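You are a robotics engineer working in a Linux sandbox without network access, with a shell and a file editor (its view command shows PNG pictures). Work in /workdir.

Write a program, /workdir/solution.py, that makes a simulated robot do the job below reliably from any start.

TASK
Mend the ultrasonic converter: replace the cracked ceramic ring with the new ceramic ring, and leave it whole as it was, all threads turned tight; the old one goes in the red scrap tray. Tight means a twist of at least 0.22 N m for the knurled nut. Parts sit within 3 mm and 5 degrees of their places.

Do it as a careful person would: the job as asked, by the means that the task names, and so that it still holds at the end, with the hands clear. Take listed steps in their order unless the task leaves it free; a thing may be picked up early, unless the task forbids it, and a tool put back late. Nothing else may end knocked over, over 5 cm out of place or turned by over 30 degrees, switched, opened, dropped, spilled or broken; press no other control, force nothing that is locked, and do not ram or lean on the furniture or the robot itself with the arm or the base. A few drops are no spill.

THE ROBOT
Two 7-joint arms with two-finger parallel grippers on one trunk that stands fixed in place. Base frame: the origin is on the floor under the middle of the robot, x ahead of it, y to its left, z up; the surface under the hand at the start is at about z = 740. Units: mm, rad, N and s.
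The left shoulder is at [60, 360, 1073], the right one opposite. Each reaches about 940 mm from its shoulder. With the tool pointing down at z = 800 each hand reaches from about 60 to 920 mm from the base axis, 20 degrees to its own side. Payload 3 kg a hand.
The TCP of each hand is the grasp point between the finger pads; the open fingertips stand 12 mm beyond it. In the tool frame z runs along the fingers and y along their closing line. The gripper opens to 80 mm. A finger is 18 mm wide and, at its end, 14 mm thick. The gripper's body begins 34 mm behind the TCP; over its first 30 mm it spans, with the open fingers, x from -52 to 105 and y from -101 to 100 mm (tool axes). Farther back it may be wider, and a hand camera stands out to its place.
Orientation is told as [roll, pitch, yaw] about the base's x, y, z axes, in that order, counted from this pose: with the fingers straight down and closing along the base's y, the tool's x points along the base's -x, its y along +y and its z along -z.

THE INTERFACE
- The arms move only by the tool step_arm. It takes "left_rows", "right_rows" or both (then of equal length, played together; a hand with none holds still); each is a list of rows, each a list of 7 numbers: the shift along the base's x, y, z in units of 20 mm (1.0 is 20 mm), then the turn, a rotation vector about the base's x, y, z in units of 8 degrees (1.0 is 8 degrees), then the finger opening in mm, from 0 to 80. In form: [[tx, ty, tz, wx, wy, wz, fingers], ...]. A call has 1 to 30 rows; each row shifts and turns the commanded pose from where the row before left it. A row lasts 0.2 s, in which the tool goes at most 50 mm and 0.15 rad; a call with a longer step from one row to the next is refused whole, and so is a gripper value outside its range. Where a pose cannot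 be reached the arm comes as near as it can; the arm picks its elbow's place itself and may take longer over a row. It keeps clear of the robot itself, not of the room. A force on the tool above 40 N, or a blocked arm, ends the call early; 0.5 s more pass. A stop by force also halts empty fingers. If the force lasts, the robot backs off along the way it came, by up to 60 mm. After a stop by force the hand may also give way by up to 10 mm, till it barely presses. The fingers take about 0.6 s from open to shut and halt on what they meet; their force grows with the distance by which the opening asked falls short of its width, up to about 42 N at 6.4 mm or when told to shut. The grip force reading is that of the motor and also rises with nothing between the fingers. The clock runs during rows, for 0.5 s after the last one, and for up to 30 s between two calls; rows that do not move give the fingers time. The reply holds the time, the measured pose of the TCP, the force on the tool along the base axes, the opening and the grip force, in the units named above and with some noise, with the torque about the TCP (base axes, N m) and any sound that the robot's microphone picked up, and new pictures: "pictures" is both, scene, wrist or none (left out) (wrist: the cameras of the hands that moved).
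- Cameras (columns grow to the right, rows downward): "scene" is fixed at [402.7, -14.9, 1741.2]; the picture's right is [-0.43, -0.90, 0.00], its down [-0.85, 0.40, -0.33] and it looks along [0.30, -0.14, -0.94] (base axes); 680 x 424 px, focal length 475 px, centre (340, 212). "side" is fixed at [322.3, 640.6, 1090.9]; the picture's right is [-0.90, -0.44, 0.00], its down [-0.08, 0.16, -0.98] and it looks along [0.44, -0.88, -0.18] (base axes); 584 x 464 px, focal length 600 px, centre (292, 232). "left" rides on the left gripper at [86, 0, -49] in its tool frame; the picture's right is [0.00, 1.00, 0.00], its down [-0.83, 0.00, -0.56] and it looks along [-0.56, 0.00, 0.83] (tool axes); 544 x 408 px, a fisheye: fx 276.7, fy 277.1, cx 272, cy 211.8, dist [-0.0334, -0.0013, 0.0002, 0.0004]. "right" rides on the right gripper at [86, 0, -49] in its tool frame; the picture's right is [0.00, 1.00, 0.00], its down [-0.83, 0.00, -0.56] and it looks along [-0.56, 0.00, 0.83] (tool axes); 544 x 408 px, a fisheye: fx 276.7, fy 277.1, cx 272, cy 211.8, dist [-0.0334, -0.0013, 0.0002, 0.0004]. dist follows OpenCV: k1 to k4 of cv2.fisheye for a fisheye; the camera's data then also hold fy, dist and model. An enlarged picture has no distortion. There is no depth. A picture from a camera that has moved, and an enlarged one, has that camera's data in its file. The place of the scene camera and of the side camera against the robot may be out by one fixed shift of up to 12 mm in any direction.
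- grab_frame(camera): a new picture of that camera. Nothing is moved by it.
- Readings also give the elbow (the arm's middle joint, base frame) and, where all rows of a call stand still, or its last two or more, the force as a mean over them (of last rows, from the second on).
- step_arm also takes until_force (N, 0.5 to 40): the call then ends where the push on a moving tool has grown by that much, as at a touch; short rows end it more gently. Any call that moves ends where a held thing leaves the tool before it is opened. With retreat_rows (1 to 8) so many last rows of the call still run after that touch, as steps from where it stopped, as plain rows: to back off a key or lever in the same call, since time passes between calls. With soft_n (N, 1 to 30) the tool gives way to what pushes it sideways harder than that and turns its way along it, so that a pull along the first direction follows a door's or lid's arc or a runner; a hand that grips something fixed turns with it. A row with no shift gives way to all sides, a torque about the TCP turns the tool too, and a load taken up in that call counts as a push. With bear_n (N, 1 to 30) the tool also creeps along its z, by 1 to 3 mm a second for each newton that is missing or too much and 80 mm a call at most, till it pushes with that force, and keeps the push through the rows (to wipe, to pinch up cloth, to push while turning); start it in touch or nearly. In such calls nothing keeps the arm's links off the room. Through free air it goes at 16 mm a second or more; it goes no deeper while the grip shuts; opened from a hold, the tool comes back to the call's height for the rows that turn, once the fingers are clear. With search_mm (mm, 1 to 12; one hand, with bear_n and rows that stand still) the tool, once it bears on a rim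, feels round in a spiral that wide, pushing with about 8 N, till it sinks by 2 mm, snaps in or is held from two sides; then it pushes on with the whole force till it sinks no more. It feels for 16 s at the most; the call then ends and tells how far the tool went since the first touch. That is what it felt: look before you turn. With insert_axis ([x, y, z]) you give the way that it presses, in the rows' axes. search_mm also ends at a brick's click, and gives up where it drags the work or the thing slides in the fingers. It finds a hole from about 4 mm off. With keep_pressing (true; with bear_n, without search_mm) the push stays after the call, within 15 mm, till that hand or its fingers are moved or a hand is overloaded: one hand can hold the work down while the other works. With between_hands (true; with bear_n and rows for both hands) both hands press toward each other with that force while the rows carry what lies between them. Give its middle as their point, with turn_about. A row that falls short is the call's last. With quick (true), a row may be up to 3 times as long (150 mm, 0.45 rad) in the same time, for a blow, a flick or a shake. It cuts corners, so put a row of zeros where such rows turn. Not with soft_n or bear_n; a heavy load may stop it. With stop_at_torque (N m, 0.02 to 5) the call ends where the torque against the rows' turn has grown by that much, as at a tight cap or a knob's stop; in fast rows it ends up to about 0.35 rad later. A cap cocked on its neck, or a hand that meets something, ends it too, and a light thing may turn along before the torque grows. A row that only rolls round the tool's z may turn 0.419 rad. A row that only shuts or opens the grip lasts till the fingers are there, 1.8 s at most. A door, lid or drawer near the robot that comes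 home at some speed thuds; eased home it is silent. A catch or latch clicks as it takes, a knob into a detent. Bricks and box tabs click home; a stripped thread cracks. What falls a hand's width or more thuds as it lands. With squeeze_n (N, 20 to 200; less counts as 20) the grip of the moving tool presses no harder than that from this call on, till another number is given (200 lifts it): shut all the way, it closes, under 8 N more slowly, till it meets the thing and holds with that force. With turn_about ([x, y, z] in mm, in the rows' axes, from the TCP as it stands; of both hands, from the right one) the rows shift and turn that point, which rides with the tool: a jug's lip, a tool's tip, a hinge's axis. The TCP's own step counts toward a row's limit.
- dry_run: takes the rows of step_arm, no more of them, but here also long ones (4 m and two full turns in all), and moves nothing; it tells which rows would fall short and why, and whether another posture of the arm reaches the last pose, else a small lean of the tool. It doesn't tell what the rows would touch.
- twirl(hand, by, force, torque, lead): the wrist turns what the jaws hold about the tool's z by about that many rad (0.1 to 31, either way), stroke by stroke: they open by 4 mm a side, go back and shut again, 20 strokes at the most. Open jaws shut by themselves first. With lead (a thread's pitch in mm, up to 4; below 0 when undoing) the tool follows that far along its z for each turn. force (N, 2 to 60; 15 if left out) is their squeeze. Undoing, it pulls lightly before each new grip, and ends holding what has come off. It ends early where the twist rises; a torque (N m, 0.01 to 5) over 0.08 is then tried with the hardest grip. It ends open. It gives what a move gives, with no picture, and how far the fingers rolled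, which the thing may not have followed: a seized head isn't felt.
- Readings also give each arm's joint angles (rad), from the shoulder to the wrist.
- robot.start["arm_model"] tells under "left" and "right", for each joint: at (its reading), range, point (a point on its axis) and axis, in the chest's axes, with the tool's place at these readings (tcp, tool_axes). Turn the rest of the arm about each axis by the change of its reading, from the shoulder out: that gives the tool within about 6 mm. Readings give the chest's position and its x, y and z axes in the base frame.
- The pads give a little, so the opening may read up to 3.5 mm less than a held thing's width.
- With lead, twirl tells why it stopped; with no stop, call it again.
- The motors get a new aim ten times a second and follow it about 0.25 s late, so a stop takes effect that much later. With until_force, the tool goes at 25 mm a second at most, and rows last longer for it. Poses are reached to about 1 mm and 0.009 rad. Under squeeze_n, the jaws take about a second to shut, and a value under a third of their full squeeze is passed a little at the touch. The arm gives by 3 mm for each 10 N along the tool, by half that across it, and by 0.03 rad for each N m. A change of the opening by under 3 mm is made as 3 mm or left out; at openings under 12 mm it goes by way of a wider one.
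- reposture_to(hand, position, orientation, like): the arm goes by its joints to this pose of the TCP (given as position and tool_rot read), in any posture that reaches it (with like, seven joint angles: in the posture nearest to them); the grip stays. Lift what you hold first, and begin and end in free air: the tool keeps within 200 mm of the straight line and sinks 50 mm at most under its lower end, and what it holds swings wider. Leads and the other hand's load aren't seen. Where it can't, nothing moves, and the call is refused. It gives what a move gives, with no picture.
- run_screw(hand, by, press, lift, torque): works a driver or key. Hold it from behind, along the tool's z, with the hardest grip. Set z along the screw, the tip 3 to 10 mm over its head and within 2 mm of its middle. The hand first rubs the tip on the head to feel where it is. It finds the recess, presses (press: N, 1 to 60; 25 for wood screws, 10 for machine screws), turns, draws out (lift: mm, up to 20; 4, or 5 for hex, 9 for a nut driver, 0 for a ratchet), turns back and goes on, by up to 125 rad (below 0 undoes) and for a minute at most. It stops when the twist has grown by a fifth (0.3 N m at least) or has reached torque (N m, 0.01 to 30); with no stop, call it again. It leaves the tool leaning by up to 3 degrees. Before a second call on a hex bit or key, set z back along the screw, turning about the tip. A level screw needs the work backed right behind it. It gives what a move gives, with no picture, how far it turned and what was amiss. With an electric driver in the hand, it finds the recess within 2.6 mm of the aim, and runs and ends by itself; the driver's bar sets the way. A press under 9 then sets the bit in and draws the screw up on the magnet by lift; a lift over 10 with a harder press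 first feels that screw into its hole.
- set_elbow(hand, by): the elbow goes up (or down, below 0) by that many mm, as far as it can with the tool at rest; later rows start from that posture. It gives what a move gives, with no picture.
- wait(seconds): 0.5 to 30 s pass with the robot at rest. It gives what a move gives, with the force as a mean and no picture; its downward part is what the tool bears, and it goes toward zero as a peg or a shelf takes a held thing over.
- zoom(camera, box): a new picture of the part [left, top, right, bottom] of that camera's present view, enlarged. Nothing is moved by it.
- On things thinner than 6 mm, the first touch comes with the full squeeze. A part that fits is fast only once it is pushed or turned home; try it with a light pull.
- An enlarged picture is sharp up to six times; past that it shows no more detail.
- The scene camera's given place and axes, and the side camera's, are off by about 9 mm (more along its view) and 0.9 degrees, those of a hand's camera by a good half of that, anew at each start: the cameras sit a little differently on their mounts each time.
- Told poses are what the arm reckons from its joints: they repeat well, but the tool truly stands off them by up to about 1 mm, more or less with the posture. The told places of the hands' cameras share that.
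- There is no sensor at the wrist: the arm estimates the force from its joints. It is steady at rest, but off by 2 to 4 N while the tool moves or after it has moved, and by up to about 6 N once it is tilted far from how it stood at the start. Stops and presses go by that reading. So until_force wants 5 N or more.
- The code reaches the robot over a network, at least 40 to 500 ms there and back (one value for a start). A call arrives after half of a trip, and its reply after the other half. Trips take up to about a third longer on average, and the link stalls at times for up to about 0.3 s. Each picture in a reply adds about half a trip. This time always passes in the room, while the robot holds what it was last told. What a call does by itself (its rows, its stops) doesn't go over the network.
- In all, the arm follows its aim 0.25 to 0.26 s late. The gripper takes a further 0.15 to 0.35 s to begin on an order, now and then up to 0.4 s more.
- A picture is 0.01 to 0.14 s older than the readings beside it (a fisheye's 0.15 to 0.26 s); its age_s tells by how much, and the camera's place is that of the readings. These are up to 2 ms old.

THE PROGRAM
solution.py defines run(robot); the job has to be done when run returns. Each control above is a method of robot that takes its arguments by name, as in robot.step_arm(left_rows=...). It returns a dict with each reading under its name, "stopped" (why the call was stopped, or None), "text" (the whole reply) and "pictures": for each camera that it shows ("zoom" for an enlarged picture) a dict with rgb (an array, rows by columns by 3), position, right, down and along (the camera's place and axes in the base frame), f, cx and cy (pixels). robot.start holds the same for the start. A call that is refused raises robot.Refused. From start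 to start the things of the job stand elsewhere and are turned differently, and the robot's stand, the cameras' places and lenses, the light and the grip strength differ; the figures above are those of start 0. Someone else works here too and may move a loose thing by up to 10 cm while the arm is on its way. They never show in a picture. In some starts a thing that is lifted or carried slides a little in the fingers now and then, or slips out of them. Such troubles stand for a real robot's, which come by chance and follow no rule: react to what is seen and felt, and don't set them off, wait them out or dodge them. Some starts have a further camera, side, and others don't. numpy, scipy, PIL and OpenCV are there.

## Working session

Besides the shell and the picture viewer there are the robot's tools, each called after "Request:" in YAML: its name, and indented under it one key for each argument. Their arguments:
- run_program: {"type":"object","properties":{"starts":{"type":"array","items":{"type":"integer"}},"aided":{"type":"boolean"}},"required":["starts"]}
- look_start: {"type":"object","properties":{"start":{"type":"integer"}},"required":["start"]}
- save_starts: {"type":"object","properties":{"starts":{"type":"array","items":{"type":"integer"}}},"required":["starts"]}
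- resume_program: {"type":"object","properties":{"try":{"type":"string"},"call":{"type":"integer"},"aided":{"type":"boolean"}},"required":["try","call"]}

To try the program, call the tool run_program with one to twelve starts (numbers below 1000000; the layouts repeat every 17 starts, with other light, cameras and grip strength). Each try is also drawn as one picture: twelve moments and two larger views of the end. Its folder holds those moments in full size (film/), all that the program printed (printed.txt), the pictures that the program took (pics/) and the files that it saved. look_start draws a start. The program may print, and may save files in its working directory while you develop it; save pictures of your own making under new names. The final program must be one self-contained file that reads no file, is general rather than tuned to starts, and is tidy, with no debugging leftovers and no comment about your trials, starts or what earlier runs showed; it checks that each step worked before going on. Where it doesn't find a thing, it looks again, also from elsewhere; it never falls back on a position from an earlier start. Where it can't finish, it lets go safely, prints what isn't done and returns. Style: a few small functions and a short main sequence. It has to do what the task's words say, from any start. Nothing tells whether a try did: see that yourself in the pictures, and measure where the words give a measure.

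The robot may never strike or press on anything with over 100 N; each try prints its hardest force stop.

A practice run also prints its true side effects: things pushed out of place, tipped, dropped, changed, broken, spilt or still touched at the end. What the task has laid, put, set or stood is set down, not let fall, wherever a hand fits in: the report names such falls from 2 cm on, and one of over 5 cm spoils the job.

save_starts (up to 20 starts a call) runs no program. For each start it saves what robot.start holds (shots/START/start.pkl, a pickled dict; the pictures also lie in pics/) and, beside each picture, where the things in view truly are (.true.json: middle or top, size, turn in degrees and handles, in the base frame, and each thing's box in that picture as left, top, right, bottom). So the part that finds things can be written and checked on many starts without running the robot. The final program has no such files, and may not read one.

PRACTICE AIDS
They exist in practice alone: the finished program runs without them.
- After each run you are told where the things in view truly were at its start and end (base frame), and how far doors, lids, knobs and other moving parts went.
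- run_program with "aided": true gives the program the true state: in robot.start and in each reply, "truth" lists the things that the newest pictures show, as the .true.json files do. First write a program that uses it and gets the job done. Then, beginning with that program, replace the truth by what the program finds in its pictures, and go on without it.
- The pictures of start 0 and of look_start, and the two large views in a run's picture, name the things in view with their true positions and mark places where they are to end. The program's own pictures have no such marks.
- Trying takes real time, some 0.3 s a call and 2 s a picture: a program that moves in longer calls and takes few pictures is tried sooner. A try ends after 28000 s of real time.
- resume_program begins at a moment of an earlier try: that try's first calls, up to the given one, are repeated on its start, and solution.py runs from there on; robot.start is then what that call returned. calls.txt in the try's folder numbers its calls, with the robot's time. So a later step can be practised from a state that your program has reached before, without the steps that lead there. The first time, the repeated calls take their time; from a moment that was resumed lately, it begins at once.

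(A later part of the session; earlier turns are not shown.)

```bash
cd /workdir && cat src/a_head.py src/b_vision.py
```

```text
"""Mends the ultrasonic converter: strips it down to the cracked ring, swaps that, and builds it up again.

Lengths are in mm and angles in rad. x and y are those of the base frame; z counts from the table top.
"""
from collections import namedtuple
from itertools import product

import cv2
import numpy as np
from scipy import ndimage
from scipy.optimize import least_squares
from scipy.spatial.transform import Rotation

# Hues are log(red / green) and log(blue / green), counted from the hue of the table, and a tolerance.
GREEN, BLUE, RED = (0.0, 0.0, 0.13), (-0.19, 0.69, 0.3), (1.32, 0.19, 0.55)
STEEL, CREAM, COPPER = (0.24, 0.21, 0.12), (0.3, -0.01, 0.11), (0.77, -0.45, 0.35)

# rims: the (height, radii) of the circles seen from above, the broad face first; seat: the height of the
# part's foot in the converter; grip: the height of the TCP over that foot; width: what the jaws close on.
Part = namedtuple('Part', 'name rims hue seat grip width')
RING_RIMS = ((8, (19, 7.5)),)
COVER = Part('cover', ((78, (28, 10)), (94, (10, 6))), BLUE, 72, 91.5, 20)
NUT = Part('nut', ((14, (15, 5.4)),), STEEL, 124, 15.5, 30)
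BLOCK = Part('back block', ((18, (19, 7.5)),), STEEL, 106, 17, 38)
UPPER_RING = Part('upper ring', RING_RIMS, CREAM, 98, 14.5, 38)
ELECTRODE = Part('electrode', ((2, (19, 7.5)),), COPPER, 96, 17, 12)
LOWER_RING = Part('lower ring', RING_RIMS, CREAM, 88, 14.5, 38)
NEW_RING = LOWER_RING._replace(name='new ring')
STACK = (COVER, NUT, BLOCK, UPPER_RING, ELECTRODE, LOWER_RING)

TABLE_Z = 740.0                 # in the base frame, until a touch tells it better
KNOB_TOP, STUD_TIP, TAB_RADIUS = 166, 140, 23.7
TRAY_FLOOR, TRAY_RIM = 4, 30
SUPPORTS = (0, TRAY_FLOOR, 10)  # a loose part lies on the table, in the tray or on the stand's foot
PITCH, THREAD = 1.5, 9          # how far the nut goes in one turn, and in all
TWIST = 0.32                    # the N m to which it is tightened
FINGERTIP = 12                  # how far the fingers reach beyond the TCP
CLEAR = STUD_TIP + 12           # of a part's foot, where it passes over the stud
HIGH = 190                      # of the TCP, where the empty hand clears everything
TRIES = 8


class Setback(Exception):
    """A step did not work out, and may be tried again."""


class Unfinished(Exception):
    """A step failed for good."""


# ---------------------------------------------------------------- seeing

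def heading(angle):
    return np.array([np.cos(angle), np.sin(angle)])


def direction(vector):
    return np.arctan2(vector[1], vector[0])


def wrapped(angle):
    return (angle + np.pi) % (2 * np.pi) - np.pi


def distance(a, b):
    return np.linalg.norm(np.subtract(a, b), axis=-1)


def project(cam, points):
    """The pixels at which a camera sees points."""
    rays = np.asarray(points, float) - cam['position']
    x, y, z = rays @ cam['right'], rays @ cam['down'], rays @ cam['along']
    if cam.get('model') == 'fisheye':
        r = np.hypot(x, y) + 1e-9
        angle = np.arctan2(r, z)
        scale = angle * np.polyval([*cam['dist'][::-1], 1], angle ** 2) / r
    else:
        scale = 1 / np.maximum(z, 1e-3)
    return np.stack([cam['cx'] + cam['f'] * scale * x, cam['cy'] + cam.get('fy', cam['f']) * scale * y], -1)


def placed(picture, table_z, hue):
    """The picture as a camera whose height counts from the table top, with the hue that the table has in it."""
    return dict(picture, position=np.subtract(picture['position'], [0, 0, table_z]), table_hue=hue)


def remounted(cam, mount):
    """The camera, shifted and turned along its own axes by the six numbers of mount."""
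    axes = np.column_stack([cam['right'], cam['down'], cam['along']])
    right, down, along = (axes @ Rotation.from_rotvec(mount[3:]).as_matrix()).T
    return dict(cam, position=cam['position'] + axes @ mount[:3], right=right, down=down, along=along)


def plane(xy, z, reach, step):
    """A level square grid of points round xy."""
    offsets = np.arange(-round(reach / step), round(reach / step) + 1) * step
    x, y = np.meshgrid(xy[0] + offsets, xy[1] + offsets, indexing='ij')
    return np.stack([x, y, np.full(x.shape, z)], -1)


def colours(cam, grid):
    """The logarithms of red, green and blue where the camera sees a grid of points."""
    pixels = project(cam, grid).astype(np.float32)
    return np.log(cv2.remap(cam['rgb'].astype(np.float32), pixels, None, cv2.INTER_LINEAR) + 8)


def hues(cam, grid):
    seen = colours(cam, grid)
    return seen[..., ::2] - seen[..., 1:2] - cam.get('table_hue', 0)


def shows(cam, grid, hue):
    return distance(hues(cam, grid), hue[:2]) < hue[2]


def table_hue(picture):
    """The hue of the green table as this camera renders it."""
    seen = hues(picture, plane((680, -50), TABLE_Z, 250, 4))
    return np.median(seen[(seen[..., 0] < -0.1) & (seen[..., 1] < -0.05)], axis=0)


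def rim_map(cam, rims, xy, foot, reach, step):
    """How well the picture's edges follow these circles, from 0 to 1, for each middle on a grid round xy."""
    maps = []
    for height, radii in rims:
        pad = int(max(radii) / step) + 6
        view = colours(cam, plane(xy, foot + height, (round(reach / step) + pad) * step, step))
        gx, gy = np.gradient(cv2.GaussianBlur(view, (0, 0), 1.2), axis=(0, 1))
        xx, yy, cross = (gx * gx).sum(2), (gy * gy).sum(2), 2 * (gx * gy).sum(2)
        strength = xx + yy + 0.025 ** 2
        x, y = np.mgrid[-pad:pad + 1, -pad:pad + 1]
        band = sum(np.exp(-0.5 * (np.hypot(x, y) - r / step) ** 2) / np.sqrt(r) for r in radii)
        band, angle = band / band.sum(), 2 * np.arctan2(y, x)
        match = (cv2.filter2D((xx - yy) / strength, -1, band * np.cos(angle))
                 + cv2.filter2D(cross / strength, -1, band * np.sin(angle)))
        maps.append(match[pad:-pad, pad:-pad])
    return np.mean(maps, 0)


def fit_rims(cam, rims, xy, foot, reach, step=0.25):
    """The best match of the circles within reach of xy, and their middle there."""
    match = rim_map(cam, rims, xy, foot, reach, step)
    best = np.unravel_index(match.argmax(), match.shape)
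    near = distance(np.moveaxis(np.indices(match.shape), 0, -1), best) < 4
    top = ndimage.center_of_mass(near * (np.maximum(match - 0.8 * match.max(), 0) + 1e-9))
    return match.max(), xy + (np.array(top) - len(match) // 2) * step


def fit_foot(cam, rims, xy, heights, reach):
    """The best match of the circles for a foot near xy at one of these heights, and that foot."""
    fits = [(*fit_rims(cam, rims, xy, z, reach), z) for z in heights]
    score, xy, z = max(fits, key=lambda fit: fit[0])
    return score, np.array([*xy, z])


def face(part, foot):
    """A grid over the part's broad face, and which of its points lie well inside that face."""
    height, (outer, inner) = part.rims[0]
    grid = plane(foot, foot[2] + height, outer, 0.5)
    radius = distance(grid[..., :2], foot[:2])
    return grid, (radius > inner + 2) & (radius < outer - 2)


def has_hue(cam, part, foot):
    grid, inside = face(part, foot)
    return shows(cam, grid, part.hue)[inside].mean() > 0.4


def find_part(cam, part, xy, heights, reach):
    """The foot of the part, if the picture shows its shape and hue near xy at one of these heights, else None."""
    score, foot = fit_foot(cam, part.rims, xy, heights, reach)
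    return foot if score > 0.4 and has_hue(cam, part, foot) else None


def is_cracked(cam, ring, foot):
    """Whether dark lines cross the ring's face, left and right of where stud and tab may hide it."""
    grid, inside = face(ring, foot)
    across = heading(direction(foot - cam['position']) + np.pi / 2)
    light = colours(cam, grid)[..., 1][inside & (abs((grid - foot)[..., :2] @ across) > 10)]
    return np.mean(light < np.median(light) - 0.5) > 0.01


def tab_angle(cam, foot):
    """The direction in which the electrode's tab stands from its middle. If none shows, the stud hides it."""
    angles = np.radians(np.arange(0, 360, 0.25))[:, None]
    outline = [(u, 2) for u in np.arange(20, 24.5, 0.5)] + [(24.5, z) for z in np.arange(1, 17)]

    def coppery(sides):
        u, z, v = np.array([(*point, side) for point in outline for side in sides]).T
        x, y = u * np.cos(angles) - v * np.sin(angles), u * np.sin(angles) + v * np.cos(angles)
        hue = hues(cam, np.stack([x, y, z + 0 * x], -1) + foot)
        return np.clip((hue[..., 0] - hue[..., 1] - 0.45) / 0.3, 0, 1).mean(1)

    match = coppery(np.arange(-5.75, 6, 0.5)) + coppery([-5.7, -5.1, 5.1, 5.7]) - coppery([-6.9, -6.3, 6.3, 6.9])
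    match = ndimage.gaussian_filter1d(match, 3, mode='wrap')
    return angles[match.argmax(), 0] if match.max() > 0.5 else direction(foot - cam['position'])


def spot_cover(cams):
    """Roughly where the blue cover stands: the upright column that is blue in most pictures, or None."""
    grids = [plane((700, 0), z, 450, 4) for z in (80, 100, 120, 140)]
    blue = np.mean([shows(cam, grid, BLUE) for cam in cams for grid in grids], 0)
    blue = ndimage.uniform_filter(blue, 9)
    return grids[0][np.unravel_index(blue.argmax(), blue.shape)][:2] if blue.max() > 0.5 else None


def fit_mount(views, xy):
    """How the hand camera truly sits and where the knob is, from pictures of it; also the typical misfit."""
    fitted = np.array([0, 0, 0, 0, 0, 0, *xy], float)
    for reach, step in ((24, 0.5), (5, 0.25), (2, 0.2)):
        cams = [remounted(view, fitted[:6]) for view in views]
        knobs = [fit_rims(cam, COVER.rims[1:], fitted[6:], COVER.seat, reach, step)[1] for cam in cams]
        pixels = [project(cam, [*knob, KNOB_TOP]) for cam, knob in zip(cams, knobs)]

        def misfit(guess):
            knob = [*guess[6:], KNOB_TOP]
            off = [(project(remounted(view, guess[:6]), knob) - pixel) * distance(view['position'], knob) / view['f']
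                   for view, pixel in zip(views, pixels)]
            return np.concatenate([*off, guess[:3] / 25, guess[3:6] * 25])

        fit = least_squares(misfit, fitted, loss='soft_l1', f_scale=0.2, x_scale='jac')
        fitted = fit.x
    return fitted[:6], fitted[6:], np.percentile(abs(fit.fun[:-6]), 80)


def spot_parts(cam, part):
    """The places on the table at which the picture seems to show such a part."""
    middle, radius = cam['position'][:2], part.rims[0][1][0]
    match = rim_map(cam, part.rims, middle, 1, 340, 1)
    places = []
    for xy in plane(middle, 0, 340, 1)[(match > 0.4) & (match == ndimage.maximum_filter(match, 21)), :2]:
        around = plane(xy, 0, radius + 35, 2)
        lies_free = np.mean(shows(cam, around, GREEN) | shows(cam, around, RED)) > 0.3
        if lies_free and has_hue(cam, part, [*xy, 1]):
            places.append(xy)
    return places


def hull(mask):
    """The convex hull of the mask's largest patch."""
    labels, count = ndimage.label(mask)
    filled = np.zeros(mask.shape, np.uint8)
    if count:
        patch = np.argwhere(labels == 1 + np.bincount(labels.ravel())[1:].argmax())
        cv2.fillConvexPoly(filled, cv2.convexHull(patch[:, ::-1].astype(np.int32)), 1)
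    return filled > 0


def spot_tray(cam):
    """The middle of the red tray, or None."""
    grid = plane(cam['position'], TRAY_RIM, 400, 2)
    inside = grid[hull(shows(cam, grid, RED)), :2].astype(np.float32)
    return np.array(cv2.minAreaRect(inside)[0]) if len(inside) > 2000 else None


class Room:
    """What stands on the table in one picture, as maps of the distance to it (below 0 within it)."""
    STEP = 2

    def __init__(self, cam, without=None):
        self.grid = plane(cam['position'], 0, 520, self.STEP)
        pixels = project(cam, self.grid)
        in_view = ((pixels > 2) & (pixels < np.array(cam['rgb'].shape[1::-1]) - 3)).all(-1)
        bare = shows(cam, self.grid, GREEN)
        table, tray = hull(bare) & in_view, hull(shows(cam, self.grid, RED))
        things = ndimage.binary_opening(table & ~bare & ~ndimage.binary_dilation(tray), iterations=2)
        if without is not None:
            things &= ~self.outline(cam, *without)
        labels, _ = ndimage.label(things)
        large = np.bincount(labels.ravel())[labels] * self.STEP ** 2 > 3500
        rim = hull(shows(cam, self.grid + [0, 0, TRAY_RIM], RED))
        self.tall = self.distances(things & large)
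        self.low = self.distances(things | rim & ~ndimage.binary_erosion(rim, iterations=3))
        self.bare = self.distances(things | tray)
        self.edge = self.distances(~table)

    def outline(self, cam, part, xy):
        """The piece of the table that a part at xy hides, with a margin."""
        height, radius = max(part.rims[-1][0], 18), part.rims[0][1][0] + (13 if part == ELECTRODE else 7)
        eye = cam['position']
        scales = eye[2] / (eye[2] - np.linspace(0, height, 8))
        return np.any([distance(self.grid[..., :2], eye[:2] + s * (xy - eye[:2])) < s * radius for s in scales], 0)

    def distances(self, taken):
        return (ndimage.distance_transform_edt(~taken) - ndimage.distance_transform_edt(taken)) * self.STEP

    def least(self, distances, points):
        cells = ((np.array(points)[:, :2] - self.grid[0, 0, :2]) / self.STEP).round().astype(int).clip(0, len(self.grid) - 1)
        return distances[tuple(cells.T)].min()

    def clearance(self, xy, turn, width):
        """How far the hand at xy, opened for that width, stays from everything: its body from tall things only."""
        body = [*product((-52, -20, 10, 40), np.linspace(-101, 101, 9), [-34]), *product((70, 105), (-40, 0, 40), [-34])]
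        fingers = [(x, side * (width / 2 + y), 0) for x in (-9, 9) for side in (-1, 1) for y in (5, 15, 26)]
        return min(self.least(distances, np.array(points) @ tool_axes(turn).T + [*xy, 0])
                   for distances, points in ((self.tall, body), (self.low, fingers)))
```

```bash
cd /workdir && cat src/c_arm.py
```

```text
# ---------------------------------------------------------------- moving

def tool_axes(turn):
    """The tool's axes as columns, for [roll, pitch, yaw]."""
    return Rotation.from_euler('xyz', turn).as_matrix() @ np.diag([-1.0, 1.0, -1.0])


def upright(yaw):
    return np.array([0.0, 0.0, yaw])


class Arm:
    """One arm with its gripper and camera.

    A pose is x, y, z, roll, pitch and yaw. Its point is the middle of the jaws or, with a part in hand, that part's foot.
    """

    def __init__(self, robot, side):
        self.robot, self.side = robot, side
        model = robot.start['arm_model'][side]
        self.shoulder = np.add(model['point'][0], robot.start['chest position'])
        self.sense = round(model['axis'][0][2])     # the arms are mirror images
        self.yaw_range = np.sort(-self.sense * np.array(model['range'][6]))     # counted from the arm's bearing
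        self.table_z, self.table_hue = TABLE_Z, table_hue(robot.start['pictures'][side])
        self.mount = np.zeros(6)
        self.opening, self.load, self.offset = 80, None, np.zeros(3)
        self.note(robot.start, halted=True)

    def note(self, reply, halted):
        """Takes in a reply. Where a call halted, the robot's aim is where the tool got to."""
        self.reply = reply
        turn, joints = np.array(reply[f'{self.side}_tool_rot']), reply[f'{self.side}_joint angles']
        wound = self.sense * (joints[0] + joints[2] - joints[6])
        turn[2] = wound + wrapped(turn[2] - wound)
        point = reply[f'{self.side}_position'] + tool_axes(turn) @ self.offset - [0, 0, self.table_z]
        self.pose = np.concatenate([point, turn])
        if halted:
            self.aim = self.pose.copy()

    def shift_point(self, by):
        """Moves the point of the poses along the tool's axes."""
        for pose in (self.aim, self.pose):
            pose[:3] += tool_axes(pose[3:]) @ by
        self.offset = self.offset + by

    def step(self, rows, pictures='none', **options):
        rows = [[*map(float, row), float(self.opening)] for row in rows]
        reply = self.robot.step_arm(**{f'{self.side}_rows': rows}, pictures=pictures, **options)
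        self.note(reply, halted=bool(reply['stopped']) or 'bear_n' in options)
        if self.load and not self.holds(self.load):
            raise Setback(f'the {self.load.name} slipped from the fingers')
        return reply['stopped']

    def move(self, xy=None, z=None, turn=None, speed=170, feel=None):
        """Goes straight to a pose, and tells whether it was stopped. With feel (N) a touch stops it."""
        goal = self.aim.copy()
        for where, value in ((slice(2), xy), (2, z), (slice(3, 6), turn)):
            if value is not None:
                goal[where] = value
        origin = self.aim + ((self.pose - self.aim) / 2).clip(-1, 1)     # keeps small errors from adding up
        seconds = max(distance(goal[:3], origin[:3]) / speed, abs(goal - origin)[3:].sum() / 0.7)
        poses = np.linspace(origin, goal, int(seconds / 0.2) + 2)
        shifts = np.diff(poses[:, :3] - tool_axes(poses[:, 3:]) @ self.offset, axis=0)
        turns = [Rotation.from_euler('xyz', turn) for turn in poses[:, 3:]]
        rows = [[*shift / 20, *(end * start.inv()).as_rotvec(degrees=True) / 8]
                for shift, start, end in zip(shifts, turns, turns[1:])]
        self.aim = goal
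        options = {'until_force': feel} if feel else {}
        return any(self.step(rows[first:first + 30], **options) for first in range(0, len(rows), 30))

    def go(self, xy=None, z=None, turn=None, speed=170, feel=None):
        """Moves through free air, and makes sure that the tool arrives."""
        if self.move(xy, z, turn, speed, feel):
            raise Setback(f'the {self.side} hand met something')
        if distance(self.pose[:3], self.aim[:3]) > 6 or distance(self.pose[3:], self.aim[3:]) > 0.06:
            self.aim = self.pose.copy()
            raise Setback(f'the {self.side} hand fell short')

    def rise(self, z, speed=170):
        if self.aim[2] < z:
            self.go(z=z, speed=speed)

    def lower(self, z):
        """Feels its way down until the tool bears on something, or is at z; tells how far it stays above z."""
        if self.aim[2] > z + 12:
            self.move(z=z + 10, speed=25, feel=8)
        if self.move(z=z, speed=12, feel=5):
            self.move(z=z, speed=8, feel=7)
        return self.pose[2] - z

    def grip(self, opening):
        self.opening = min(opening, 80)
        self.step([np.zeros(6)])

    def holds(self, part):
        width, force = self.reply[f'{self.side}_gripper_width'], self.reply[f'{self.side}_finger_force']
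        return force > 8 and abs(width - (part.width - 1)) < 2.5

    def seize(self, part, foot):
        """Shuts the fingers on the part whose foot is at that point; they centre it between them."""
        self.grip(0)
        if not self.holds(part):
            raise Setback(f'the fingers missed the {part.name}')
        self.load = part
        self.shift_point((foot - self.pose[:3]) @ tool_axes(self.pose[3:]) * [1, 0, 1])

    def release(self):
        part, self.load = self.load, None
        self.shift_point(-self.offset * [1, 0, 1])
        self.grip(part.width + 10)

    def twirl(self, by, torque):
        """Turns the nut with the hardest grip, and tells whether the twist rose to that torque."""
        reply = self.robot.twirl(hand=self.side, by=by, force=60, torque=torque, lead=PITCH * np.sign(by))
        self.note(reply, halted=True)
        self.opening = 0 if self.holds(NUT) else NUT.width + 16
        return 'torque asked' in (reply['stopped'] or '')

    def camera(self, picture):
        """A picture of this hand's camera, with its place put right."""
        return remounted(placed(picture, self.table_z, self.table_hue), self.mount)

    def picture(self, point=None, radius=45):
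        """A picture from the hand at rest: the whole view, or what lies within radius of a point."""
        self.step([np.zeros(6)], pictures='wrist')
        whole = self.reply['pictures'][self.side]
        if point is None:
            return whole
        cam, size = self.camera(whole), np.array(whole['rgb'].shape[1::-1])
        half = min(int(radius * cam['f'] / distance(cam['position'], point)), size[1] // 2)
        u, v = project(cam, point).clip(half, size - half).astype(int).tolist()
        return self.robot.zoom(camera=self.side, box=[u - half, v - half, u + half, v + half])['pictures']['zoom']

    def look(self, point=None, radius=45):
        return self.camera(self.picture(point, radius))

    def bearing(self, xy):
        return direction(xy - self.shoulder[:2])

    def unwound(self, xy, yaw):
        """The same direction as yaw, counted within the wrist's range over xy."""
        middle = self.bearing(xy) + self.yaw_range.mean()
        return middle + wrapped(yaw - middle)

    def reaches(self, xy, z, turn):
        """Whether the wrist comes there with the elbow still bent, and can turn the hand that way."""
        along = tool_axes(turn)[:, 2]
        out = np.array([*xy, z + self.table_z]) - 207 * along - self.shoulder
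        stretch = np.hypot(out @ along, np.linalg.norm(np.cross(out, along)) - 88)
        return 330 < stretch < 708 and self.yaw_range[0] + 0.4 < turn[2] - self.bearing(xy) < self.yaw_range[1] - 0.4

    def towards(self, xy, z=HIGH):
        """The place nearest to xy over which the upright hand comes with ease at height z."""
        radius = 88 + np.sqrt(688 ** 2 - (z + self.table_z + 207 - self.shoulder[2]) ** 2)
        return self.shoulder[:2] + heading(self.bearing(xy)) * min(distance(xy, self.shoulder[:2]), radius)

    def rest(self):
        """Takes the hand up and out to its own side."""
        home = np.array([480, self.shoulder[1]])
        if distance(self.aim[:2], home) > 10:
            self.rise(HIGH)
            self.go(home, 360, upright(0))
```

```bash
cd /workdir && cat src/d_job.py; cat dev_tail.py; cat build.sh; cat scen.py; ls scen
```

```text
# ---------------------------------------------------------------- the job

Grasp = namedtuple('Grasp', 'arm foot tcp turn')     # foot: where the part's foot is; tcp and turn: how to take it


def grasp_of(arm, part, foot, yaw, pitch=0.0, tab=0.0):
    """The electrode is taken by its tab, everything else round its middle."""
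    xy = foot[:2] + (TAB_RADIUS * heading(tab) if part == ELECTRODE else 0)
    z = foot[2] + part.grip + 3 * (pitch != 0)
    return Grasp(arm, foot, np.array([*xy, z]), np.array([0, pitch, arm.unwound(xy, yaw)]))


def plan_grasp(arms, room, part, foot, tab=0.0, pitches=(0, -0.2, -0.35, 0.35, 0.6)):
    """The grasp that is within reach and keeps well clear; upright and with the first arm where that will do."""
    yaws = (tab + np.pi, tab) if part == ELECTRODE else np.radians(np.arange(-180, 180, 10))
    options = []
    for arm, yaw, pitch in product(arms, yaws, pitches):
        grasp = grasp_of(arm, part, foot, yaw, pitch, tab)
        if all(arm.reaches(grasp.tcp[:2], z, grasp.turn) for z in (grasp.tcp[2], HIGH)):
            clearance = min(room.clearance(grasp.tcp[:2], grasp.turn, part.width), 10)
            options.append((clearance - 8 * (arm is not arms[0]) - 5 * (pitch != 0) - 10 * abs(pitch) - abs(grasp.turn[2]), grasp))
    if not options:
        raise Setback(f'the {part.name} is out of reach')
    return max(options, key=lambda option: option[0])[1]


class Job:
    """The steps of the repair. Each begins by looking how things stand, so each may be tried again."""

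    def __init__(self, robot):
        self.arms = [Arm(robot, 'right'), Arm(robot, 'left')]     # the first one works on the converter
        self.overview = [placed(picture, TABLE_Z, table_hue(picture)) for picture in robot.start['pictures'].values()]
        self.axis = None     # of the converter
        self.tab = None      # the direction in which the electrode's tab has to stand
        self.tray = None     # where the scrap tray was last
        self.places = {}     # and each loose part

    @property
    def arm(self):
        return self.arms[0]

    def attempt(self, step, *parts):
        for _ in range(TRIES):
            try:
                self.free_hands()
                return step(*parts)
            except (Setback, self.arm.robot.Refused) as setback:
                print(f'Setback: {setback}')
        raise Unfinished(' '.join([step.__name__.replace('_', ' '), *(part.name for part in parts)]))

    def free_hands(self):
        """Sets down what a hand still holds, and takes the hands up out of the way."""
        for arm in self.arms:
            part = arm.load
            if part and arm.holds(part):
                arm.rise(CLEAR, speed=40)
                self.set_down(arm, self.free_place(arm, part, arm.pose[:2]), slack=40)
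            elif part:
                self.places[part] = arm.pose[:2].copy()
                arm.release()
            elif arm.opening == 0:
                arm.grip(arm.reply[f'{arm.side}_gripper_width'] + 12)
            arm.rise(HIGH, speed=80)

    # ------------------------------------------------------------ looking round

    def hover(self, arm, xy, z=HIGH, yaw=0.0):
        """Brings one hand over xy, with the other one out of its way."""
        self.arms[arm is self.arm].rest()
        arm.rise(CLEAR if arm.load else HIGH)
        arm.go(xy, z, upright(yaw))

    def nearest_arm(self, xy):
        """The working arm where it comes near xy, else the one that comes nearer."""
        return min(self.arms, key=lambda arm: distance(arm.towards(xy), xy) + 30 * (arm is not self.arm))

    def viewpoints(self, near):
        """Goes from place to place over the table, beginning at near; yields each hand that has arrived."""
        others = [self.axis + shift for shift in product((-150, 20), (-480, -300, -130, 130, 300))]
        for xy in [near, *sorted(others, key=lambda xy: distance(xy, near))]:
            arm = self.nearest_arm(xy)
            self.hover(arm, arm.towards(xy), HIGH + 30)
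            yield arm

    def find_converter(self):
        """Finds the converter's axis, and learns from its knob how high the table is and how the cameras sit."""
        rough, self.overview = spot_cover(self.overview or self.look_afresh()), None
        if rough is None:
            raise Setback('no converter in sight')
        self.arms.sort(key=lambda arm: distance(arm.shoulder[:2], rough))
        main, helper = self.arms
        pictures = self.circle(main, rough)
        self.axis = self.calibrate(main, pictures, rough)
        helper.table_z = main.table_z = main.table_z + self.touch_knob()
        for arm in self.arms:
            arm.note(arm.reply, halted=True)
        self.axis = self.calibrate(main, pictures, rough)
        self.calibrate(helper, self.circle(helper, self.axis), self.axis)

    def look_afresh(self):
        cams = []
        for arm in self.arms:
            self.hover(arm, arm.shoulder[:2] + [500, -0.6 * arm.shoulder[1]], 350)
            cams.append(arm.look())
        return cams

    def circle(self, arm, xy):
        """Pictures of the knob from several sides and heights."""
        bearing, z, pictures = arm.bearing(xy), HIGH + 12 + 0.6 * distance(arm.towards(xy), xy), []
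        for back, aside, up, turn in ((0, 0, 70, -1.4), (0, 0, 0, -1.4), (10, 40, 0, -0.3), (10, -40, 0, -0.3),
                                      (0, 0, 0, 0.7), (0, 0, 70, 1.7), (0, 0, 0, 1.7), (30, 0, 40, 0)):
            shift = aside * heading(bearing + np.pi / 2) - back * heading(bearing)
            self.hover(arm, arm.towards(xy, z + up) + shift, z + up, bearing + arm.sense * turn)
            pictures.append(arm.picture([*xy, KNOB_TOP], 50))
        return pictures

    def calibrate(self, arm, pictures, xy):
        arm.mount = np.zeros(6)
        mount, knob, misfit = fit_mount([arm.camera(picture) for picture in pictures], xy)
        if misfit > 0.8:
            raise Setback(f'the pictures of the {arm.side} hand do not agree on the knob')
        arm.mount = mount
        return knob

    def touch_knob(self):
        """How far the top of the knob is felt to be above its place."""
        self.hover(self.arm, self.axis, HIGH + 10)
        self.arm.grip(0)
        short = self.arm.lower(KNOB_TOP + FINGERTIP - 15)
        self.arm.rise(HIGH)
        if short < 2:
            raise Setback('the fingers did not meet the knob')
        return short - 15

    def on_stud(self, part):
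        """Looks at the converter: the picture, and the foot of the part if it is the topmost there, else None."""
        self.hover(self.arm, self.axis)
        cam = self.arm.look([*self.axis, part.seat + part.rims[0][0] + 5], 55)
        return cam, find_part(cam, part, self.axis, np.arange(part.seat - 2, min(part.seat + 30, STUD_TIP + 2)), 3)

    def confirm(self, part):
        """The same, for a part that has to be there."""
        cam, foot = self.on_stud(part)
        if foot is None:
            raise Setback(f'the {part.name} is not on the converter')
        return cam, foot

    def locate(self, part):
        """Finds a loose part on the table: its foot, the direction of its tab if any, and the room round it."""
        last = self.places.get(part, self.axis + [-60, 130])
        others = [self.axis, *(xy for other, xy in self.places.items() if other != part)]
        for arm in self.viewpoints(last):
            whole = arm.look()
            for xy in sorted(spot_parts(whole, part), key=lambda xy: distance(xy, last)):
                cam = distance(others, xy).min() > 20 and arm.look([*xy, part.rims[0][0]], 55)
                foot = find_part(cam, part, xy, SUPPORTS, 12) if cam else None
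                if foot is not None:
                    self.places[part] = foot[:2]
                    if distance(arm.pose[:2], arm.towards(foot[:2])) > 60:
                        return self.locate(part)
                    tab = tab_angle(cam, foot) if part == ELECTRODE else 0.0
                    return foot, tab, Room(whole, without=(part, foot[:2]))
        raise Setback(f'the {part.name} is nowhere to be seen')

    def free_place(self, arm, part, near):
        """A bare place near a point, with room for the hand, that this arm and the working arm both reach."""
        self.hover(arm, arm.towards(np.array([self.axis[0] - 170, near[1]]), 300), 300)
        room = Room(arm.look())
        for xy in sorted(plane(near, 0, 450, 10)[..., :2].reshape(-1, 2), key=lambda xy: distance(xy, near)):
            if (room.least(room.bare, [xy]) > (110 if part == COVER else 55) and room.least(room.edge, [xy]) > 80
                    and all(distance(each.towards(xy), xy) < 1 for each in (arm, self.arm))
                    and room.clearance(xy, upright(0), part.width) > 15):
                return xy
        raise Setback(f'no room for the {part.name}')

    def find_tray(self):
        """The middle of the tray, and the room round it."""
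        for arm in self.viewpoints(self.axis + [-60, -190] if self.tray is None else self.tray):
            whole = arm.look()
            middle = spot_tray(whole)
            if middle is not None:
                self.tray = middle
                if distance(arm.pose[:2], arm.towards(middle)) > 40:
                    return self.find_tray()
                return middle, Room(whole)
        raise Setback('the scrap tray is nowhere to be seen')

    # ------------------------------------------------------------ handling parts

    def reach_for(self, part, grasp):
        """Brings the open fingers down round a part."""
        arm = grasp.arm
        arm.opening = part.width + 16
        arm.go(grasp.tcp[:2], turn=grasp.turn)
        arm.go(z=grasp.tcp[2] + 25, speed=25, feel=8)
        if arm.lower(grasp.tcp[2]) > 4.5:
            raise Setback(f'the fingers did not get down round the {part.name}')

    def pick(self, part, grasp):
        """Takes a part from the table, after a last look from close by."""
        arm = grasp.arm
        self.hover(arm, arm.towards(grasp.tcp[:2]))
        arm.opening = part.width + 16
        arm.go(grasp.tcp[:2], turn=grasp.turn)
        arm.go(z=grasp.tcp[2] + 35, speed=25, feel=8)
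        cam = arm.look(grasp.foot + [0, 0, part.rims[0][0]])
        foot = find_part(cam, part, grasp.foot[:2], SUPPORTS, 8)
        if foot is None:
            raise Setback(f'the {part.name} is no longer where it was')
        _, pitch, yaw = grasp.turn
        tab = tab_angle(cam, foot) if part == ELECTRODE else yaw
        self.reach_for(part, grasp_of(arm, part, foot, yaw + wrapped(2 * (tab - yaw)) / 2, pitch, tab))
        arm.seize(part, foot)
        arm.rise(foot[2] + 15, speed=40)

    def set_down(self, arm, xy, z=CLEAR, turn=None, floor=0, slack=6):
        """Carries the part at height z to xy, and lets go once it stands, at most slack above the floor."""
        part = arm.load
        arm.rise(z)
        arm.go(xy, z, turn)
        arm.lower(floor - 5)
        if arm.pose[2] > floor + slack:
            raise Setback(f'something is in the way of the {part.name}')
        self.places[part] = arm.pose[:2].copy()
        arm.release()
        arm.rise(HIGH)

    def bring_near(self, part):
        """The working arm's upright grasp on a loose part; where there is none, the part is first moved."""
        for _ in range(3):
            foot, tab, room = self.locate(part)
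            grasp = plan_grasp(self.arms, room, part, foot, tab)
            if grasp.arm is self.arm and grasp.turn[1] == 0:
                return grasp
            place = self.free_place(grasp.arm, part, foot[:2])
            self.pick(part, grasp)
            clear = all(room.clearance(xy, grasp.turn, part.width) > 0 for xy in np.linspace(foot[:2], place, 20))
            self.set_down(grasp.arm, place, 35 if clear else KNOB_TOP + 12)
        raise Setback(f'the {part.name} stays out of easy reach')

    def take_off(self, part, cam, foot):
        """Draws the topmost part up off the stud."""
        arm = self.arm
        foot = np.array([*self.axis, part.seat if foot[2] < part.seat + 3 else foot[2]])
        tab = tab_angle(cam, foot) if part == ELECTRODE else np.pi
        if part == UPPER_RING:
            self.loosen()
        self.reach_for(part, grasp_of(arm, part, foot, tab + np.pi, tab=tab))
        if part == NUT:
            self.unscrew()
        else:
            arm.seize(part, foot)
        arm.rise(arm.aim[2] + 15, speed=12)
        arm.rise(STUD_TIP - 5, speed=40)
        if part in (UPPER_RING, ELECTRODE):
            self.check_below(part)
        arm.rise(CLEAR, speed=40)

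    def loosen(self):
        """Squeezes the tab against the upper ring, since the electrode clings to the rings."""
        arm = self.arm
        arm.opening = 62
        arm.go(self.axis + 3 * heading(self.tab), turn=upright(arm.unwound(self.axis, self.tab - np.pi / 2)))
        arm.lower(ELECTRODE.seat + ELECTRODE.grip)
        arm.grip(0)
        arm.grip(62)
        arm.rise(STUD_TIP + 20, speed=60)

    def check_below(self, part):
        """Makes sure that the next part has not come up with this one; if it has, puts both back."""
        arm, below = self.arm, STACK[STACK.index(part) + 1]
        cam = arm.look([*self.axis, part.seat], 55)
        if find_part(cam, below, self.axis, below.seat + np.arange(-2, 4), 3) is None:
            arm.lower(part.seat - 2)
            arm.release()
            arm.rise(STUD_TIP + 20, speed=60)
            self.loosen()
            raise Setback(f'the {below.name} came up with the {part.name}')

    def unscrew(self):
        """Undoes the nut until a light pull lifts it."""
        arm = self.arm
        for _ in range(8):
            arm.twirl(-20, torque=1.0)
            arm.seize(NUT, arm.pose[:3] - [0, 0, NUT.grip])
            z = arm.aim[2]
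            if not arm.move(z=z + 8, speed=8, feel=8):
                return
            arm.move(z=z, speed=8)
            arm.release()
            arm.go(self.axis, NUT.seat + NUT.grip + 6, speed=12)
        raise Setback('the nut does not come off')

    def put_on(self, part):
        """Lowers the part in the hand over the stud, and lets go once it is down."""
        arm = self.arm
        yaw = self.tab + np.pi * (arm.offset[0] < 0) if part == ELECTRODE else 0.0
        self.hover(arm, self.axis, CLEAR, arm.unwound(self.axis, yaw))
        if part not in (ELECTRODE, COVER):     # the fingers hide these
            self.measure_hold(part)
            arm.go(self.axis, CLEAR)
        deepest = part.seat + THREAD * (part == NUT) - 4
        if arm.lower(deepest) > 9:
            arm.step([np.zeros(6)] * 5, bear_n=8, search_mm=4)
            if arm.lower(deepest) > 9:
                raise Setback(f'the {part.name} does not go on')
        self.places[part] = self.axis
        arm.release()
        arm.rise(HIGH, speed=80)

    def measure_hold(self, part):
        """Looks where the jaws have centred the part and whether it has slid in them, and allows for both."""
        arm = self.arm
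        cam = arm.look(arm.pose[:3] + [0, 0, part.rims[0][0]], 55)
        score, foot = fit_foot(cam, part.rims, arm.pose[:2], arm.pose[2] + np.arange(-7, 4), 9)
        shift = (foot - arm.pose[:3]) @ tool_axes(arm.pose[3:])
        if score < 0.35:
            raise Setback(f'the {part.name} sits askew in the fingers')
        arm.shift_point(shift if np.linalg.norm(shift) > 3.5 else shift * [0, 1, 0])

    def tighten(self, foot):
        """Runs the nut down until the twist is reached three times running, and looks whether it is down."""
        arm, firm = self.arm, 0
        self.reach_for(NUT, grasp_of(arm, NUT, np.array([*self.axis, foot[2]]), 0.0))
        for _ in range(12):
            arm.go(z=NUT.seat + NUT.grip + 3.5, speed=12)
            firm = firm + 1 if arm.twirl(1 if firm else 31, TWIST) else 0
            if firm == 3:
                break
        arm.rise(HIGH, speed=80)
        if firm < 3 or self.confirm(NUT)[1][2] > NUT.seat + 2.5:
            raise Setback('the nut is not tight on the back block')

    def press_cover(self):
        """Presses the cover home with the shut fingers, and feels whether it is as low as at first."""
        self.hover(self.arm, self.axis, HIGH + 5)
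        self.arm.grip(0)
        self.arm.lower(KNOB_TOP + FINGERTIP - 3)
        self.arm.move(z=KNOB_TOP + FINGERTIP - 18, speed=5, feel=28)
        if self.touch_knob() > 0.9:
            raise Setback('the cover is not home')

    # ------------------------------------------------------------ the steps

    def find_spare(self):
        self.bring_near(NEW_RING)

    def put_aside(self, part):
        """Takes the topmost part off and lays it on the table."""
        cam, foot = self.on_stud(part)
        if foot is not None:
            if part == NUT and self.tab is None:
                self.tab = tab_angle(cam, [*self.axis, ELECTRODE.seat])
            place = self.free_place(self.arm, part, self.axis)
            self.hover(self.arm, self.axis)
            self.take_off(part, cam, foot)
            self.set_down(self.arm, place, turn=upright(0))
        self.locate(part)

    def is_the_cracked_one(self, part):
        if part != UPPER_RING:
            return part == LOWER_RING
        cam, foot = self.confirm(part)
        return is_cracked(cam, part, foot)

    def scrap(self, ring):
        """Lays the cracked ring in the tray."""
        arm = self.arm
        middle, room = self.find_tray()
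        cam, foot = self.on_stud(ring)
        if foot is None:
            self.pick(ring, self.bring_near(ring))
        else:
            self.take_off(ring, cam, foot)
        self.hover(arm, arm.towards(middle), CLEAR)
        whole = arm.look()
        if spot_tray(whole) is None or distance(spot_tray(whole), middle) > 10:
            middle, room = self.find_tray()
        turn = plan_grasp([arm], room, ring, np.array([*middle, TRAY_FLOOR]), pitches=[0]).turn
        self.set_down(arm, middle, turn=turn, floor=TRAY_FLOOR)
        if distance(self.locate(ring)[0][:2], self.find_tray()[0]) > 40:
            raise Setback('the cracked ring is not in the tray')

    def install(self, part):
        """Puts a part in its place in the converter, and makes it fast if it is the nut or the cover."""
        if distance(self.places[part], self.axis) > 30 or self.on_stud(part)[1] is None:
            self.pick(part, self.bring_near(part))
            self.put_on(part)
        cam, foot = self.confirm(part)
        if part == NUT:
            self.tighten(foot)
        elif part == COVER:
            self.press_cover()
        elif foot[2] > part.seat + 2.5 or part == ELECTRODE and abs(wrapped(tab_angle(cam, foot) - self.tab)) > 0.05:
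            self.take_off(part, cam, foot)
            self.put_on(part)
            raise Setback(f'the {part.name} did not sit right')

    def withdraw(self):
        for arm in self.arms:
            arm.rest()


def mend(job):
    job.attempt(job.find_converter)
    job.attempt(job.find_spare)
    aside = []
    for part in STACK:
        if job.attempt(job.is_the_cracked_one, part):
            job.attempt(job.scrap, part)
            break
        job.attempt(job.put_aside, part)
        aside.append(part)
    new_ring = NEW_RING._replace(seat=part.seat)
    job.places[new_ring] = job.places.pop(NEW_RING)
    for part in [new_ring, *reversed(aside)]:
        job.attempt(job.install, part)


def run(robot):
    job = Job(robot)
    try:
        mend(job)
        print('The converter is mended.')
    except Unfinished as step:
        print(f'Not done: the job got no further than "{step}".')
    try:
        job.attempt(job.withdraw)
    except Unfinished:
        print('Not done: the hands could not be taken back.')


# ======================================================================== development only
import builtins, traceback, time as _time
_LOG = open('log.txt', 'w')
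_NPIC = [0]
def log(*a): builtins.print(*a, file=_LOG, flush=True)
def print(*a): log('##', *a); builtins.print(*a)
def _r(v, n=1):
    if isinstance(v, Part): return v.name
    if isinstance(v, Arm): return v.side
    if isinstance(v, Grasp): return 'Grasp(%s %s %s %s)' % (v.arm.side, _r(v.foot), _r(v.tcp), _r(np.degrees(v.turn)))
    if isinstance(v, (dict, Room, Job)): return '.'
    if isinstance(v, (tuple, list)): return '(' + ', '.join(str(_r(x, n)) for x in v[:8]) + ')'
    if isinstance(v, np.ndarray): return np.round(v.astype(float), n).tolist() if v.size < 9 else '[..]'
    if isinstance(v, (float, np.floating)): return round(float(v), 2)
    return v
class Spy:
    def __init__(s, robot): s.r = robot; s.start = robot.start; s.Refused = robot.Refused; s.n = 0; s.last = {}
    def __getattr__(s, name):
        def call(**kw):
            r = getattr(s.r, name)(**kw); s.n += 1
            side = 'left' if ('left_rows' in kw or kw.get('hand') == 'left' or kw.get('camera') == 'left') else 'right'
            opts = {k: v for k, v in kw.items() if k not in ('left_rows', 'right_rows', 'hand', 'camera') and v != 'none'}
            rows = kw.get(side + '_rows')
            if name == 'zoom': log('      %4d zoom' % s.n)
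            else: log('      %4d t=%.0f %s %s %s %s p=%s r=%s F=%s w=%s/%s %s %s %s' % (s.n, r['t'], side[0], name[:5], '%dx->%g' % (len(rows), rows[-1][6]) if rows else '', opts or '', _r(np.array(r[side + '_position']) - [0, 0, 740]), _r(np.degrees(r[side + '_tool_rot'])), r[side + '_wrist_force'], r[side + '_gripper_width'], r[side + '_finger_force'], (r['stopped'] or '')[:110], r.get('fingers rolled', ''), [l for l in r['text'].split('\n') if 'sound' in l or 'heard' in l or 'search' in l or 'rolled' in l] or ''))
            if name == 'zoom':
                ts = ['%s %g,%g z%g y%g%s' % (t['name'].replace('ceramic ', '').split()[-1 if 'crack' not in t['name'] else 0], *t['centre'][:2], t['foot_top_z'][0] - 740, t['yaw'], ' TILT %g' % t['tilt'] if t['tilt'] else '') for t in r.get('truth') or [] if 'centre' in t and t['name'] != 'leaflet']
                if ts: log('           true', ' | '.join(ts))
            return r
        return call
_DEPTH = [0]
def _traced(f, name):
    def g(*a, **k):
        shown = [_r(x) for x in a if not isinstance(x, (Job, dict, Room))]
        if name[0].isupper(): log('  ' * 0 + '>' * (_DEPTH[0] + 1), name[1:], *shown)
        _DEPTH[0] += 1; t0 = _time.process_time()
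        try: out = f(*a, **k)
        finally: _DEPTH[0] -= 1
        if out is not None or not name[0].isupper(): log('=' * (_DEPTH[0] + 1), name.lstrip('J'), *([] if name[0].isupper() else shown[:2]), '->', _r(out, 3 if 'mount' in name else 1), '' if name[0].isupper() else '%.1fs' % (_time.process_time() - t0))
        return out
    g.__name__ = f.__name__
    return g
for _n, _f in list(vars(Job).items()):
    if callable(_f) and not _n.startswith('_') and _n not in ('hover', 'viewpoints', 'nearest_arm', 'attempt', 'free_hands'):
        setattr(Job, _n, _traced(_f, 'J' + _n))
for _n in ('fit_foot', 'fit_mount', 'spot_parts', 'spot_tray', 'spot_cover', 'tab_angle', 'is_cracked', 'plan_grasp'):
    globals()[_n] = _traced(globals()[_n], _n)
_run = run
def run(robot):
    try: _run(Spy(robot))
    except Exception:
        log(traceback.format_exc()); builtins.print('CRASH', traceback.format_exc()[-300:])
#!/bin/bash
cd /workdir
if [ "$1" = final ]; then cat src/*.py > solution.py; else cat src/*.py dev_tail.py > solution.py; fi
python3 -m py_compile solution.py && wc -l solution.py
"""scen.py RUN CALL BODYFILE: solution.py that takes up the state of RUN at CALL and runs BODYFILE's scenario(job)"""
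import sys,re,subprocess
exec(open('load.py').read())
run,call,body=sys.argv[1],int(sys.argv[2]),sys.argv[3]
L=open(run+'/log.txt').read().split('\n')
end=[i for i,l in enumerate(L) if re.match(r'\s+%d '%call,l)][0]
T='\n'.join(L[:end+6])
m=re.findall(r'fit_mount .*?-> \((\[.*?\]), (\[.*?\])',T)
tz=float(re.search(r'touch_knob -> ([-0-9.]+)',T).group(1))
tab=re.search(r'\n== tab_angle .*?-> ([0-9.]+)',T)
hue=[table_hue(raw_pic(run+'/pics/000_'+s)).tolist() for s in ('right','left')]
places={}; name=None
for l in L[:end+6]:
    k=re.match(r'>+ locate (.*)',l)
    if k: name=k.group(1).strip()
    k=re.match(r'=+ locate -> \((\[.*?\])',l)
    if k: places[name]=eval(k.group(1))[:2]
subprocess.run('./build.sh')
open('solution.py','a').write(f'''

table_hue = lambda p: np.zeros(2)
def mend(job):
    for arm, mount, hue in zip(job.arms, ({m[1][0]}, {m[2][0]}), {hue}):
        arm.mount, arm.table_z, arm.table_hue = np.array(mount), 740 + {tz}, np.array(hue)
        arm.note(arm.reply, halted=True)
        arm.opening = round(arm.reply[arm.side + '_gripper_width'])
    job.axis, job.tab = np.array({m[1][1]}), {tab.group(1) if tab else None}
    job.places = {{p: np.array(xy) for p in (*STACK, NEW_RING) for n, xy in {places}.items() if n == p.name}}
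    scenario(job)
_Job_init = Job.__init__
def _init(self, robot):
    robot.start = dict(robot.start, pictures={{'right': None, 'left': None}})
    global placed
    keep = placed; placed = lambda *a: None
    _Job_init(self, robot); placed = keep
Job.__init__ = _init
'''+open(body).read())
print(places)
offset.py
```

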